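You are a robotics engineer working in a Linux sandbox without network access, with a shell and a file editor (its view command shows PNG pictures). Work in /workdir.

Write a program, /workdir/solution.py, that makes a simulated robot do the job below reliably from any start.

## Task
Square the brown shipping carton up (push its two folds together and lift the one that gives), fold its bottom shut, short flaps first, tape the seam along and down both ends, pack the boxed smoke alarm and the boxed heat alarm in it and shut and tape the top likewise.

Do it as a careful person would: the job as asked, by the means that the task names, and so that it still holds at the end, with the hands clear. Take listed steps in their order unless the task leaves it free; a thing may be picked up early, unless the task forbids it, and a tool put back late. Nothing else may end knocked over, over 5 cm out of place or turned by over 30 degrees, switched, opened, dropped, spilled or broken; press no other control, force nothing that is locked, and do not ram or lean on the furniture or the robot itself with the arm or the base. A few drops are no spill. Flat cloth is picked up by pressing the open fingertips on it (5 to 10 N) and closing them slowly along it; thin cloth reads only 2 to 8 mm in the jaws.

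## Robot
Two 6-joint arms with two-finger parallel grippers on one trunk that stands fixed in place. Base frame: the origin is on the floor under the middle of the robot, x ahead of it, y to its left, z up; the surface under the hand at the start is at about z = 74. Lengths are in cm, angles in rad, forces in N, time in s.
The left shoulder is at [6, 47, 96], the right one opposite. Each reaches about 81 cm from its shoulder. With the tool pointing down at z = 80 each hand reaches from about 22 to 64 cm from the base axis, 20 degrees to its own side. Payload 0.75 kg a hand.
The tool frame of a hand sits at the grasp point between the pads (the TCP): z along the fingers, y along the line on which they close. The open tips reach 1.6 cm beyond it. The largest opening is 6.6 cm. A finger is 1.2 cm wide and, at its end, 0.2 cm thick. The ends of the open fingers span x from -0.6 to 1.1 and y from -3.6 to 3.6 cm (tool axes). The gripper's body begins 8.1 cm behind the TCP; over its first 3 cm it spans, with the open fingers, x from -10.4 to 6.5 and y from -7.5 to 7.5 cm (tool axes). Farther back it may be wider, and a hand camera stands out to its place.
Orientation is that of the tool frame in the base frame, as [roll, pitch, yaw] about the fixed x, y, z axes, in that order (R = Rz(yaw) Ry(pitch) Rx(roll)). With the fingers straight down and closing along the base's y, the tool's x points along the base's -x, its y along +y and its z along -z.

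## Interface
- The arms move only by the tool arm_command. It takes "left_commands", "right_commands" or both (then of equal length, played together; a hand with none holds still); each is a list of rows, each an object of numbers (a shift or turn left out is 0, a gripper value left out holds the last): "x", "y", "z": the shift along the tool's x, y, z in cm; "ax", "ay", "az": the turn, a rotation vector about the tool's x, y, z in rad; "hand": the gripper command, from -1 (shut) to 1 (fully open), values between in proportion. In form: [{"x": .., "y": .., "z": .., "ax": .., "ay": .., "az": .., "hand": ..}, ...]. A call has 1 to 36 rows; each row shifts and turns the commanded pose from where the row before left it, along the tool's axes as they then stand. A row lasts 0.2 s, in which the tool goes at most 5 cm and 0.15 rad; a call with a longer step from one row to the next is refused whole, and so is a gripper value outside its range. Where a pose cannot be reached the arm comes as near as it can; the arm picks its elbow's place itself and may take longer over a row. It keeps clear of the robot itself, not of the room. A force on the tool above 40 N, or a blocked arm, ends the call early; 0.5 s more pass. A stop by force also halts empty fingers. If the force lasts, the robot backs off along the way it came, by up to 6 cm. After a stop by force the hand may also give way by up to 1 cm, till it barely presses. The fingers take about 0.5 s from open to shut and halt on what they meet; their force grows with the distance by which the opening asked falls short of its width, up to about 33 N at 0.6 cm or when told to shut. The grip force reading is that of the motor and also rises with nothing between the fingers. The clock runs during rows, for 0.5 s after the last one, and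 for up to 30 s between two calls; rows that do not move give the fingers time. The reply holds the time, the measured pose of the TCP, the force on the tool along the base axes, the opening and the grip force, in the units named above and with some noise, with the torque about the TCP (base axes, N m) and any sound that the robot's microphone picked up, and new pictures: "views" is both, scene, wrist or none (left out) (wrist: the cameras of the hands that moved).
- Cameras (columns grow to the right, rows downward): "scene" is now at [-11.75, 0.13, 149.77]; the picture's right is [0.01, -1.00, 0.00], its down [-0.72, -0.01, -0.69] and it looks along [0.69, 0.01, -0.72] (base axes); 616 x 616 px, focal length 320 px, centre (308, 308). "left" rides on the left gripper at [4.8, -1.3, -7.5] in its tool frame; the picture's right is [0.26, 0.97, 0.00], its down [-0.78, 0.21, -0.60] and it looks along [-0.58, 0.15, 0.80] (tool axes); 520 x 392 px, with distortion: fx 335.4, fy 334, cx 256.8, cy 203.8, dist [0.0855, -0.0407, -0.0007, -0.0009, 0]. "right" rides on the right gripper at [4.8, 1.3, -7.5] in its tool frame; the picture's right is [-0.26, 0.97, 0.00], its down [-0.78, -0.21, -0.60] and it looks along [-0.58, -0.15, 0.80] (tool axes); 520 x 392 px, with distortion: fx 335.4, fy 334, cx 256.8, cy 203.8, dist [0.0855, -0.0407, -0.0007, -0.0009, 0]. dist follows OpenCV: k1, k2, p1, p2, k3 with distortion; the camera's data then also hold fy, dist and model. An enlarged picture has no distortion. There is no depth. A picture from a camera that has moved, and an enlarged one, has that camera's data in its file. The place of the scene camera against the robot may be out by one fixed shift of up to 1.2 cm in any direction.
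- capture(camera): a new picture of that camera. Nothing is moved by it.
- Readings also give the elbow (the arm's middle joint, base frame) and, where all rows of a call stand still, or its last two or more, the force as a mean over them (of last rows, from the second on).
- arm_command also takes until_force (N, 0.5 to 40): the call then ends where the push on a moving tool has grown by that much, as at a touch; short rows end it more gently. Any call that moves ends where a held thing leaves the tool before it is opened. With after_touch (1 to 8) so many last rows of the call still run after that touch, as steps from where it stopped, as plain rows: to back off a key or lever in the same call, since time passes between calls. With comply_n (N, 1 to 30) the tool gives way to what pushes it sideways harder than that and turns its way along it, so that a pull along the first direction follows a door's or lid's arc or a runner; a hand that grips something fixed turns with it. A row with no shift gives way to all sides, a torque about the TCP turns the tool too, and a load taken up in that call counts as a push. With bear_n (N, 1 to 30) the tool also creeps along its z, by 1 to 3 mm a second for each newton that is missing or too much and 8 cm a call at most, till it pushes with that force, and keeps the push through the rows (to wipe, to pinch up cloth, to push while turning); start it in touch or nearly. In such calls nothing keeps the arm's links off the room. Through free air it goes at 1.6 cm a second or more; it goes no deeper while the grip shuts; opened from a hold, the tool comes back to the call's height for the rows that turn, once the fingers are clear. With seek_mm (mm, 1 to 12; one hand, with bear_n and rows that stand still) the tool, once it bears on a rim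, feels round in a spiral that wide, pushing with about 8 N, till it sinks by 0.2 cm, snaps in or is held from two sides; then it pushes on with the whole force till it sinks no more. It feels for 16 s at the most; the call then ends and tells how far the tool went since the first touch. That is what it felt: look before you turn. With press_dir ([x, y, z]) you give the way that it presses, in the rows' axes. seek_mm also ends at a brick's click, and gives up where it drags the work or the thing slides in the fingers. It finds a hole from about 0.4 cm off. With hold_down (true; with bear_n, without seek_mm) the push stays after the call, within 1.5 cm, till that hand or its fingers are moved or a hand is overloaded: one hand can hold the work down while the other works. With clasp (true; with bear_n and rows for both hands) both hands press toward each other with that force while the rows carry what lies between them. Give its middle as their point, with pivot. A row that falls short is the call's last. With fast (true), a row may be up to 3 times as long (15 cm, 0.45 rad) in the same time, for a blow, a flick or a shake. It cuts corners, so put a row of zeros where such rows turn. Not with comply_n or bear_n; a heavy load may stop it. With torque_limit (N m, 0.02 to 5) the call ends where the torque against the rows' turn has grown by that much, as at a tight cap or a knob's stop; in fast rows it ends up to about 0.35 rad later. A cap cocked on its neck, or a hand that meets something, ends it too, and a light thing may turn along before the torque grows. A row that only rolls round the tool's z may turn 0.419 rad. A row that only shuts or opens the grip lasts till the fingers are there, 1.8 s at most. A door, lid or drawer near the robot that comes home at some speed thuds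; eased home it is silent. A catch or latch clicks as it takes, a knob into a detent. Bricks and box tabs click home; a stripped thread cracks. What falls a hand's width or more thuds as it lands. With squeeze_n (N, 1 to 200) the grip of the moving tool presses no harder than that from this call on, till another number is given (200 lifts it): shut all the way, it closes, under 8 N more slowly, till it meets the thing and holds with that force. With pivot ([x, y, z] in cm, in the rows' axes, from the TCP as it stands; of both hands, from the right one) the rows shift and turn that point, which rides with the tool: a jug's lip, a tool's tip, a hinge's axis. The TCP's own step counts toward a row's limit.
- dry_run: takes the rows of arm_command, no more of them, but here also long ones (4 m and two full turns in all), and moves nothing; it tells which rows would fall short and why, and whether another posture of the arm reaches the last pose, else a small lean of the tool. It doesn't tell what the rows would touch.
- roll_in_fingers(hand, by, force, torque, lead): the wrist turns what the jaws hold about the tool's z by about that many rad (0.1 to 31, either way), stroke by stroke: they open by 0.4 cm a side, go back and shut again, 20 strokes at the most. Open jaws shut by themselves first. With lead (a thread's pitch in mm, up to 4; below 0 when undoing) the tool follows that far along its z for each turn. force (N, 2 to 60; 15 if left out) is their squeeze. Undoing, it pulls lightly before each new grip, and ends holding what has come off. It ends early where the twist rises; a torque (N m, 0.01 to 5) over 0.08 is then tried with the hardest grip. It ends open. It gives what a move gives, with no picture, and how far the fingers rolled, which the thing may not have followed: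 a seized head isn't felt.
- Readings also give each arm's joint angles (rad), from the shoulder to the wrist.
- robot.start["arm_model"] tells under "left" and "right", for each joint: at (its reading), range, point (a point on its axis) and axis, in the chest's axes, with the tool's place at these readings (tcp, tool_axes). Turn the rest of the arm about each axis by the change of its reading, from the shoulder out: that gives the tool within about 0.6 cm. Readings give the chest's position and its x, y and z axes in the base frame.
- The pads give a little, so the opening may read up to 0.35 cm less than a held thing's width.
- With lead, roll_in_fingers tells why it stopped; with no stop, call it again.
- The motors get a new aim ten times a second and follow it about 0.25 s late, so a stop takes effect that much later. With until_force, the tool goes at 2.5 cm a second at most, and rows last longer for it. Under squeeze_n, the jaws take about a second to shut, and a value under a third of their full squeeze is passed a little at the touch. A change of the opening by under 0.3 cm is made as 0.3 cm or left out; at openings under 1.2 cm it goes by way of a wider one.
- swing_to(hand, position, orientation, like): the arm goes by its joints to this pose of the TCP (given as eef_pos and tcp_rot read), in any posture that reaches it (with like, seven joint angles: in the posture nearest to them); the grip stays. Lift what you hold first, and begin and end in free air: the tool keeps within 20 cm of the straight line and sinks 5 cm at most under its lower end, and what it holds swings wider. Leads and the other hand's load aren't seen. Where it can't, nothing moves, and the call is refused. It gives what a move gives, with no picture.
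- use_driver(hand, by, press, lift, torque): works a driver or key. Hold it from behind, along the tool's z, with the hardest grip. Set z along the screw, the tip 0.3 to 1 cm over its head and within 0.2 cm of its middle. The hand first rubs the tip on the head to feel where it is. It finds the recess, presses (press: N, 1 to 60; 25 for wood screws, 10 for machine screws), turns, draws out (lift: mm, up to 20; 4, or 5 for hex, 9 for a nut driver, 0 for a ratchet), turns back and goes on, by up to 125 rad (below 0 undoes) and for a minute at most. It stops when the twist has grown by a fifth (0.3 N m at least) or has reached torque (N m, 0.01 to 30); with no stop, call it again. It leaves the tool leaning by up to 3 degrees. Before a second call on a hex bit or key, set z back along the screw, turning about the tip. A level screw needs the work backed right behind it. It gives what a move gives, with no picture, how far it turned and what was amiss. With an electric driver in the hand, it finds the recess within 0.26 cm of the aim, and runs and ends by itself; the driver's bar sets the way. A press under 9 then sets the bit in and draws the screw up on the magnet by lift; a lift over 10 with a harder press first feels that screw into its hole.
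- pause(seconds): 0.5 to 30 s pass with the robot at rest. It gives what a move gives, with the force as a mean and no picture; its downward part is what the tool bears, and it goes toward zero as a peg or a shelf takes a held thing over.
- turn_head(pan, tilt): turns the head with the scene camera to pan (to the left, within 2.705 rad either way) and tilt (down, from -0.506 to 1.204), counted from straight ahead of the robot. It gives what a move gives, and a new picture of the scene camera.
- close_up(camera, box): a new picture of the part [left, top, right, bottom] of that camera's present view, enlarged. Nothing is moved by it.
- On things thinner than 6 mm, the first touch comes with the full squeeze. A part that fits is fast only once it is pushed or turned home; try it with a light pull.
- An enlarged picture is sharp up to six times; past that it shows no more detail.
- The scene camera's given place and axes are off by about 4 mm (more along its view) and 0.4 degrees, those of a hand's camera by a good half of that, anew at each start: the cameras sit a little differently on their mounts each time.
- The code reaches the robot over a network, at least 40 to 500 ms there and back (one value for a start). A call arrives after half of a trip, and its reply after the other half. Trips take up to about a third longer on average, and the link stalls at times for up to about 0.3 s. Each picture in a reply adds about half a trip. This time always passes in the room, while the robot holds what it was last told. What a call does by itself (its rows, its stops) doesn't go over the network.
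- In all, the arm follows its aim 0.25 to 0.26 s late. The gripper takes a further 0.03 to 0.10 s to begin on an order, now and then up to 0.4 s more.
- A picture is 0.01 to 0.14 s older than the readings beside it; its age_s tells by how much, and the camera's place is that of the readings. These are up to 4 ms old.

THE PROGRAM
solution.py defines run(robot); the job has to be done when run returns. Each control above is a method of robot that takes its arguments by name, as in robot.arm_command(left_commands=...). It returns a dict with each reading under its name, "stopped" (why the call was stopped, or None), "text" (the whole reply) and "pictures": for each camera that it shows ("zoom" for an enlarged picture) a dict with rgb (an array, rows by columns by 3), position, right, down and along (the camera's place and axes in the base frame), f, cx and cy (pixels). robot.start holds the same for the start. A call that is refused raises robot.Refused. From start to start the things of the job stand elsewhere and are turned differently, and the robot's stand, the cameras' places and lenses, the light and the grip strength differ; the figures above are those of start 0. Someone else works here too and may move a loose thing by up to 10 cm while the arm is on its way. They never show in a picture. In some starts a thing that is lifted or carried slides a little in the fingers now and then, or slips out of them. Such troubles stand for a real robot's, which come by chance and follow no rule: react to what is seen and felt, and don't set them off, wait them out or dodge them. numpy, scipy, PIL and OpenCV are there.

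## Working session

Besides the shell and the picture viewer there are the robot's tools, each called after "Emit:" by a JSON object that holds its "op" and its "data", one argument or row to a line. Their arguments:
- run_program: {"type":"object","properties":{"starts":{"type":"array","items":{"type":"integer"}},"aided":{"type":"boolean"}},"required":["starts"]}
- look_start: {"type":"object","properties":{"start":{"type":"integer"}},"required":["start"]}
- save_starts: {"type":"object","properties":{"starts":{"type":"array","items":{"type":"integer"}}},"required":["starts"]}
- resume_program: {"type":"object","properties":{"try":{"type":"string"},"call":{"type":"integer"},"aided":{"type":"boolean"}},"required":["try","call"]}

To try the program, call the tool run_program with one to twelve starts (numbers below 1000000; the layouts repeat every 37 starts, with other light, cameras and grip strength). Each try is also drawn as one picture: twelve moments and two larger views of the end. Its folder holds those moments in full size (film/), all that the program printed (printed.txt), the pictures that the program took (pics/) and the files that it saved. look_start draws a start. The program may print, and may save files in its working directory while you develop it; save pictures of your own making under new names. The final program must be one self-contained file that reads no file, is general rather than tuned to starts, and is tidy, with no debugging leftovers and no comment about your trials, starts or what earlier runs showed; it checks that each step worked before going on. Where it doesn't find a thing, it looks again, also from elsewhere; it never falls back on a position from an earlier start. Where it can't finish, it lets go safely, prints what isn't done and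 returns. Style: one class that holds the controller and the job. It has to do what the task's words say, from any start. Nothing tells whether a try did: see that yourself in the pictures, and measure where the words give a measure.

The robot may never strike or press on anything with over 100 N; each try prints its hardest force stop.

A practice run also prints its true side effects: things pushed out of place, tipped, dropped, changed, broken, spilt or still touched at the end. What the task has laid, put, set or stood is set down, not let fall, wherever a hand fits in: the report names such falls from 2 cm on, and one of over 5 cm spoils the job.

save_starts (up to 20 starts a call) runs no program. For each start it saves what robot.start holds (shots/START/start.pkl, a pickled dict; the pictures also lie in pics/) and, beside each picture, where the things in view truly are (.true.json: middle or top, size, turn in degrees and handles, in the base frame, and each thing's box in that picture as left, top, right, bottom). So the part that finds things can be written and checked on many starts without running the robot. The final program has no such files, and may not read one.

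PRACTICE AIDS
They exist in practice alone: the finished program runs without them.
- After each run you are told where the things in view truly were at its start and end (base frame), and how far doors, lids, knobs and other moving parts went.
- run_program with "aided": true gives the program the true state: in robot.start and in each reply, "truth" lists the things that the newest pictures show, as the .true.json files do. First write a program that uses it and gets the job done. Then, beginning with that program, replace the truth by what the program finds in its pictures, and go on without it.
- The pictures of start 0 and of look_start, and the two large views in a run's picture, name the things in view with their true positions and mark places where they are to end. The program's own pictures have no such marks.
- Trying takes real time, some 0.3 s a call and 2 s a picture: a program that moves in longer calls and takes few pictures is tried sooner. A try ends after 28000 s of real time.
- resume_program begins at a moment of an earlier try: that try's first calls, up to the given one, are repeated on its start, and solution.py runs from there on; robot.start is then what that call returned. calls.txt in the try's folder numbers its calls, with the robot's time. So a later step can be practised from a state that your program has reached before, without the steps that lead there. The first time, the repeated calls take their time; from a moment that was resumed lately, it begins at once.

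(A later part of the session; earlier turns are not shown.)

```bash
cd /workdir && ls && wc -l src/*.py
```

```text
build.py
cart.py
e1.py
e10.py
e11.py
e12.py
e13.py
e14.py
e15.py
e16.py
e17.py
e18.py
e19.py
e2.py
e20.py
e21.py
e22.py
e23.py
e24.py
e3.py
e4.py
e5.py
e6.py
e7.py
e8.py
e9.py
e9b.py
fake.py
fitk.py
geo.py
grid.py
hv.py
k1.py
lib.py
m.png
m2.png
maps.py
mk.sh
mont.py
pics
runs
shots
solution.py
src
start0
t1.py
t2.py
t3.py
t4.py
t5.py
tab.py
x1.py
  191 src/a_head.py
    0 src/b_vision.py
  207 src/c_motion.py
    0 src/d_see.py
  482 src/e_job.py
  110 src/z_dev.py
  990 total
```

```bash
cd /workdir && cat src/a_head.py src/c_motion.py
```

```text
"""Erects a flat shipping carton, tapes its bottom, packs two boxed alarms and tapes its top.

Lengths are in cm, forces in N and angles in degrees, except for joint angles (rad).
A carton's frame has y along the seam, z up, and its origin in the middle of the
opening that faces up, level with the hinges of the short flaps.
"""
import re
from itertools import product
from typing import NamedTuple, Optional

import cv2
import numpy as np
from scipy.spatial.transform import Rotation

SIDE = {"left": 1, "right": -1}
OTHER = {"left": "right", "right": "left"}
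UP = np.array([0.0, 0.0, 1.0])
DOWN = np.diag([-1.0, 1.0, -1.0])  # fingers down, closing along y


class Trouble(Exception):
    """A step of the job did not work."""


class Stopped(Trouble):
    """The robot ended a move early."""


def vec(*values):
    return np.array(values, float)


def unit(v):
    return v / np.linalg.norm(v)


def turn(rotvec):
    return Rotation.from_rotvec(rotvec).as_matrix()


def rotvec(rot):
    return Rotation.from_matrix(rot).as_rotvec()


def rx(angle):
    return turn([np.radians(angle), 0, 0])


def ry(angle):
    return turn([0, np.radians(angle), 0])


def rz(angle):
    return turn([0, 0, np.radians(angle)])


def sin(angle):
    return np.sin(np.radians(angle))


def cos(angle):
    return np.cos(np.radians(angle))


def wrap(angle, period=360):
    return (angle + period / 2) % period - period / 2


class Place(NamedTuple):
    """An upright frame."""
    origin: np.ndarray
    yaw: float

    @property
    def rot(self):
        return rz(self.yaw)

    def at(self, x, y, z):
        return self.origin + self.rot @ vec(x, y, z)

    def local(self, point):
        return (point - self.origin) @ self.rot

    def raised(self, height):
        return Place(self.origin + height * UP, self.yaw)

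    def toward(self, other, share):
        return Place(self.origin + share * (other.origin - self.origin),
                     self.yaw + share * (other.yaw - self.yaw))

    def distance(self, other):
        return np.linalg.norm((other.origin - self.origin)[:2])


# ---------------------------------------------------------------------------- the arms

SHOULDER = {"left": vec(6, 47, 96), "right": vec(6, -47, 96)}
JOINT_SIGN = {"left": vec(-1, 1, 1, -1, 1, -1), "right": np.ones(6)}
JOINT_LOW = vec(-3.054, -1.815, 0.035, -3.054, 0.1, -3.054)  # the wrist bends one way only
JOINT_HIGH = vec(3.054, 1.221, 3.106, 3.054, 2.199, 3.054)
UPPER_ARM, FOREARM, HAND = vec(5.96, 0, 30), 30.0, 19.98
STIFFNESS = vec(74, 270, 280, 74, 160, 11)  # N m / rad
FRICTION = vec(2.8, 0.6, 7.1, 3.8, 4.5, 2.6) / 1000  # rad by which a moving joint trails
SHOULDER_FRICTION = 0.029  # more of it, per metre that the hand reaches out
SAG = 9.2  # weight of the hand that the controller does not make up for
OPEN = 6.6


def forward(hand, q):
    """TCP position, tool axes and Jacobian (m, rad) at the joint angles q."""
    upper = turn([0, 0, q[0]]) @ turn([0, q[1], 0])
    lower = upper @ turn([0, q[2], 0])
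    rolled = lower @ turn([0, 0, q[3]])
    rot = rolled @ turn([0, q[4], 0]) @ turn([0, 0, q[5]])
    elbow = SHOULDER[hand] + upper @ UPPER_ARM
    wrist = elbow + FOREARM * lower[:, 2]
    tcp = wrist + HAND * rot[:, 2]
    axes = np.array([UP, upper[:, 1], upper[:, 1], lower[:, 2], rolled[:, 1], rot[:, 2]])
    pivots = np.array([SHOULDER[hand]] * 2 + [elbow] + [wrist] * 3)
    return tcp, rot, np.vstack([np.cross(axes, tcp - pivots).T / 100, axes.T])


def inverse(hand, pos, rot):
    """Joint angles for a pose; out of reach, the arm is stretched toward it."""
    wrist = pos - HAND * rot[:, 2] - SHOULDER[hand]
    upper, offset = np.linalg.norm(UPPER_ARM), np.arctan2(UPPER_ARM[0], UPPER_ARM[2])
    bend = np.arccos(np.clip((wrist @ wrist - upper ** 2 - FOREARM ** 2) / (2 * upper * FOREARM), -1, 1))
    waist = np.arctan2(wrist[1], wrist[0])
    shoulder = (np.arctan2(np.hypot(*wrist[:2]), wrist[2]) - offset
                - np.arctan2(FOREARM * np.sin(bend), upper + FOREARM * np.cos(bend)))
    rest = (turn([0, 0, waist]) @ turn([0, shoulder + bend + offset, 0])).T @ rot
    return vec(waist, shoulder, bend + offset, np.arctan2(rest[1, 2], rest[0, 2]),
               np.arccos(np.clip(rest[2, 2], -1, 1)), np.arctan2(rest[2, 1], -rest[2, 0]))


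class Aim(NamedTuple):
    """A pose of the TCP, the opening, and the force and torque (N m) to exert there."""
    pos: np.ndarray
    rot: np.ndarray
    jaw: Optional[float] = None
    wrench: np.ndarray = np.zeros(6)

    @classmethod
    def touching(cls, point, rot, tip, jaw=None, force=(0, 0, 0)):
        """Puts the tool's point `tip` at `point` and pushes there with `force`."""
        lever = rot @ tip
        return cls(point - lever, rot, jaw, np.r_[force, np.cross(lever, force) / 100])

    def shifted(self, shift):
        return self._replace(pos=self.pos + shift)

    def slack(self):
        return self._replace(wrench=np.zeros(6))

    def toward(self, other, share):
        return Aim(self.pos + share * (other.pos - self.pos),
                   self.rot @ turn(share * rotvec(self.rot.T @ other.rot)), other.jaw,
                   self.wrench + share * (other.wrench - self.wrench))

    def steps_to(self, other, shift, angle):
        """How many rows it takes to the other aim, with the push changing gently, too."""
        return max(1, int(np.ceil(max(np.linalg.norm(other.pos - self.pos) / shift,
                                      np.linalg.norm(rotvec(self.rot.T @ other.rot)) / angle,
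                                      np.linalg.norm((other.wrench - self.wrench)[:3]) / 4))))


def joint_margin(hand, aims):
    """How far (rad) the arm keeps from its limits and from being stretched along these aims."""
    q = np.array([inverse(hand, aim.pos, aim.rot) for aim in aims])
    if len(q) > 1 and np.abs(np.diff(q, axis=0)).max() > np.pi:
        return -1.0
    return min((q - JOINT_LOW).min(), (JOINT_HIGH - q).min(), q[:, 2].min() - 0.3)


def hand_outline(jaw):
    """Points on the outside of the gripper, in its tool frame."""
    points = []
    for share in np.linspace(0, 1, 5):
        half, thick, z = 0.6 + 2.3 * share, 0.2 + 2.5 * share, 1.6 - 6.2 * share
        points += [(x * half, y * (jaw / 2 + t), z) for x in (-1, 1) for y in (-1, 1) for t in (0, thick)]
    for xs, ys, zs in (((-2, 2), (-7.5, -4, 0, 4, 7.5), (-7.3, -9.8)), ((2, 6.3), (-2.5, 2.5), (-6.8, -9)),
                       ((-11.5, -8, -4), (-2.7, 2.7), (-9.7, -13.8)), ((-4, 3), (-3.5, 3.5), (-16, -23))):
        points += [(x, y, z) for x in xs for y in ys for z in zs]
    return np.array(points, float)


def leaning(hand, lean, roll=0, forward_lean=0):
    """Tool axes that lean toward the hand's own side; at roll 0 they close along x, camera below."""
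    side = SIDE[hand]
    return ry(forward_lean) @ rx(-side * lean) @ rz(-side * (90 + roll)) @ DOWN

# ---------------------------------------------------------------------------- the things

TABLE, DECK = 74.0, 83.3  # the deck is the plate that carries the arms
BOARD = 0.35
LENGTH, WIDTH, HEIGHT, FLAP = 24.0, 17.0, 12.6, 8.6  # of the carton, inside
END, FLANK = LENGTH / 2 + BOARD, WIDTH / 2 + BOARD  # outer faces, from its middle
FLAT = LENGTH + WIDTH
TUBE = HEIGHT + 2 * FLAP - 0.2
HINGES = {"bottom": TABLE + 20.85, "top": TABLE + 12.43}  # of the short flaps, with that end up
BOX = vec(10.4, 5.2, 10.4)
BOX_WEIGHT, GUN_WEIGHT = 1.7, 4.0
BOXES = ("smoke alarm", "heat alarm")

# The gun's frame: x from the handle to the roller, z along the roller; it travels toward -y.
GUN_LEVEL = TABLE + 2.9
GUN_GRIP, GUN_ROLLER = vec(-4.2, -1.69, -0.2), vec(14.3, -5.15, 0.1)
GUN_GIVE = 0.2  # cm by which the roller yields to each newton, unseen by the joints
GUN_TAKEN = ry(-45) @ DOWN @ rz(180)  # the tool's axes as it takes the gun ...
GUN_CARRIED = ry(-50) @ DOWN @ rz(180)  # ... and once the gun has sagged against the palm

TIP = vec(0, 0, 1.6)
UPPER_CORNER, LOWER_CORNER = vec(-0.6, 0, 1.6), vec(0.6, 0, 1.6)  # of a leaning hand's tips


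def clearance(points, place, size):
    """Distance of points from a cuboid that stands on `place`."""
    outside = np.abs(place.local(points) - size[2] / 2 * UP) - size / 2
    return (np.linalg.norm(np.maximum(outside, 0), axis=1) + np.minimum(outside.max(axis=1), 0)).min()


class CartonPacker:
    """The controller of both arms, and the job."""

    def __init__(self, robot):
        self.robot = robot
        self.reply = robot.start
        self.aim, self.commanded, self.loaded, self.heading, self.trim = {}, {}, {}, {}, {}
        self.jaw = {hand: None for hand in SIDE}
        self.camera_shift = np.zeros(3)
        self.camera_turn = np.eye(3)
        self.gripping = None  # the hand that has a box or the gun
        self.carton = None
        self.gun_rest = None
        for hand in SIDE:
            self.restart_from(hand, self.measured(hand))

    # ------------------------------------------------------------------------ motion

    def measured(self, hand):
        rot = Rotation.from_euler("xyz", self.reply[hand + "_tcp_rot"]).as_matrix()
        return Aim(np.array(self.reply[hand + "_eef_pos"], float), rot)

    def tool_point(self, hand, tip):
        pose = self.measured(hand)
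        return pose.pos + pose.rot @ tip

    def miss(self, hand):
        """How far the hand reads off its aim."""
        return self.measured(hand).pos - self.aim[hand].pos

    def opening(self, hand):
        return self.reply[hand + "_gripper_width"]

    def restart_from(self, hand, pose):
        self.aim[hand] = self.commanded[hand] = pose
        self.loaded[hand] = inverse(hand, pose.pos, pose.rot)
        self.heading[hand], self.trim[hand] = np.zeros(6), np.zeros(6)

    def command_for(self, hand, aim):
        """The pose to command so that the soft, sticky joints come to rest at the aim."""
        q = inverse(hand, aim.pos, aim.rot)
        pos, rot, jacobian = forward(hand, q)
        if np.linalg.norm(pos - aim.pos) > 1.5:
            raise Trouble(f"the {hand} hand cannot reach {aim.pos.round()}")
        lever = jacobian.T @ np.r_[UP, np.cross(-0.1 * rot[:, 2], UP)]
        loaded = q + (jacobian.T @ aim.wrench + SAG * lever) / STIFFNESS
        self.heading[hand] = np.clip(self.heading[hand] + (loaded - self.loaded[hand]) / 0.002, -1, 1)
        self.loaded[hand] = loaded
        friction = FRICTION + SHOULDER_FRICTION * abs(lever[1]) * np.eye(6)[1]
        q = loaded + friction * self.heading[hand] + self.trim[hand]
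        low = JOINT_LOW + vec(0, 0, 0.22, 0, -0.1, 0)
        return Aim(*forward(hand, np.clip(q, low + 0.01, JOINT_HIGH - 0.01))[:2], aim.jaw)

    def play(self, steps):
        """Runs one row per aim; `steps` has a list of equal length for each moving hand."""
        hands = list(steps)
        poses, sources = [[self.commanded[hand] for hand in hands]], []
        for index, aims in enumerate(zip(*steps.values())):
            before, after = poses[-1], [self.command_for(hand, aim) for hand, aim in zip(hands, aims)]
            parts = max(a.steps_to(b, 4.9, 0.145) for a, b in zip(before, after))
            poses += [[a.toward(b, (i + 1) / parts) for a, b in zip(before, after)] for i in range(parts)]
            sources += [index] * parts
        for first in range(0, len(sources), 36):
            chunk = poses[first:first + 37]
            self.reply = self.robot.arm_command(**{
                hand + "_commands": [self.row(hand, a[i], b[i]) for a, b in zip(chunk, chunk[1:])]
                for i, hand in enumerate(hands)})
            if self.reply["stopped"] or "out of reach" in self.reply["text"]:
                row = re.search(r"row (\d+)", self.reply["stopped"] or "")
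                done = sources[min(first + int(row.group(1)), len(sources) - 1)] if row else 0
                rest = {hand: aims[done:] for hand, aims in steps.items()}
                return self.after_stop(rest)
            self.commanded.update(zip(hands, chunk[-1]))
        self.aim.update({hand: aims[-1] for hand, aims in steps.items()})

    def after_stop(self, rest):
        """Goes on if the jaws merely lost touch with something that they were pushing."""
        reason, aims = self.reply["stopped"], dict(self.aim)
        for hand in SIDE if reason else rest:
            self.restart_from(hand, self.measured(hand))
            self.jaw[hand] = None
        if not reason or "left the tool" not in reason or (self.gripping and f"({self.gripping} hand)" in reason):
            raise Stopped(reason or "a pose was out of reach")
        count = len(next(iter(rest.values())))
        self.play({hand: rest.get(hand, [aims[hand]] * count) for hand in SIDE})

    def row(self, hand, before, after):
        values = np.r_[(after.pos - before.pos) @ before.rot, rotvec(before.rot.T @ after.rot)]
        row = dict(zip(("x", "y", "z", "ax", "ay", "az"), values.tolist()))
        if after.jaw is not None and after.jaw != self.jaw[hand]:
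            self.jaw[hand] = after.jaw
            row["hand"] = 2 * after.jaw / OPEN - 1
        return row

    def move(self, speed=3.0, **ways):
        """Takes hands in straight lines, side by side, through an aim or a list of aims each."""
        ways = {hand: [self.aim[hand]] + (way if isinstance(way, list) else [way]) for hand, way in ways.items()}
        steps = {hand: [] for hand in ways}
        for leg in range(1, min(map(len, ways.values()))):
            count = max(way[leg - 1].steps_to(way[leg], speed, 0.04 + 0.03 * speed) for way in ways.values())
            for hand, way in ways.items():
                steps[hand] += [way[leg - 1].toward(way[leg], (i + 1) / count) for i in range(count)]
        self.play(steps)

    def move_both(self, pairs, speed=3.0):
        self.move(speed, **{hand: [pair[hand] for pair in pairs] for hand in pairs[0]})

    def travel(self, **goals):
        """Takes hands by their joints to far poses, never lower than the line from start to goal."""
        ends = {hand: [inverse(hand, aim.pos, aim.rot) for aim in (self.aim[hand], goal)]
                for hand, goal in goals.items()}
        count = 2 + int(max((np.abs(b - a) * vec(15, 13, 11, 8, 8, 7.5)).max() for a, b in ends.values()))
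        outline, shares, steps = hand_outline(OPEN), np.linspace(0, 1, count + 1), {}
        for hand, (start, end) in ends.items():
            poses = [forward(hand, start + share * (end - start))[:2] for share in shares]
            lows = np.array([pos[2] + (outline @ rot[2]).min() for pos, rot in poses])
            lifts = np.maximum(lows[0] + shares * (lows[-1] - lows[0]) - lows, 0)
            steps[hand] = [self.aim[hand].toward(goals[hand], share)._replace(pos=pos + lift * UP, rot=rot)
                           for share, (pos, rot), lift in zip(shares, poses, lifts)][1:]
        self.play(steps)

    def settle(self, *hands, tolerance=0.15, tries=3):
        """Trims the commands until hands in free air read what they are aimed at."""
        for _ in range(tries):
            off = [hand for hand in hands if np.linalg.norm(self.miss(hand)) > tolerance]
            if not off:
                return
            for hand in off:
                aim, pose = self.aim[hand], self.measured(hand)
                error = inverse(hand, aim.pos, aim.rot) - inverse(hand, pose.pos, pose.rot)
                self.trim[hand] = np.clip(self.trim[hand] + 0.8 * error, -0.04, 0.04)
                self.heading[hand] = np.where(np.abs(error) > 0.0015, np.sign(error), self.heading[hand])
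            self.play({hand: [self.aim[hand]] for hand in off})

    def felt(self, hand):
        """The force on the hand beyond the one it is aimed to exert, judged by how its joints are bent."""
        aim, pose = self.aim[hand], self.measured(hand)
        q = inverse(hand, pose.pos, pose.rot)
        bent = q - inverse(hand, aim.pos, aim.rot)
        return np.linalg.lstsq(forward(hand, q)[2][:3].T / STIFFNESS[:, None], bent, rcond=None)[0]

    def touch_down(self, *hands):
        """Lowers hands until they rest on something, and aims them at where they rest."""
        for _ in range(16):
            free = [hand for hand in hands if self.felt(hand)[2] < 5 and self.miss(hand)[2] < 0.45]
            if not free:
                self.aim.update({hand: self.aim[hand].shifted(self.miss(hand)[2] * UP) for hand in hands})
                return
            self.move(0.11, **{hand: self.aim[hand].shifted(-0.2 * UP) for hand in free})
        raise Trouble("a hand found nothing to rest on")

    def grip(self, hand):
        self.play({hand: [self.aim[hand]._replace(jaw=0)] * 3})
        self.gripping = hand

    def release(self, hand, jaw=OPEN):
        self.gripping = None
        self.play({hand: [self.aim[hand]._replace(jaw=jaw)] * 3})

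    def lift(self, height, *hands):
        """Takes the push off and then raises hands straight up from where they are."""
        relaxed = {hand: self.aim[hand].slack()._replace(pos=self.measured(hand).pos) for hand in hands}
        self.move(2.0, **{hand: [aim, aim.shifted(height * UP)] for hand, aim in relaxed.items()})

    def anchor(self, hand):
        """Gives a hand in free air a commanded pose that is known exactly."""
        pose = self.measured(hand).shifted(UP)
        joints = np.insert(inverse(hand, pose.pos, pose.rot) * JOINT_SIGN[hand], 2, 0)
        self.reply = self.robot.swing_to(hand=hand, position=pose.pos.tolist(), like=joints.tolist(),
                                         orientation=Rotation.from_matrix(pose.rot).as_euler("xyz").tolist())
        self.restart_from(hand, pose)

    def go_home(self, *hands):
        for hand in hands:
            self.trim[hand] = np.zeros(6)
        self.travel(**{hand: Aim(vec(30, SIDE[hand] * 40, 112), leaning(hand, 20, -60)) for hand in hands})
```

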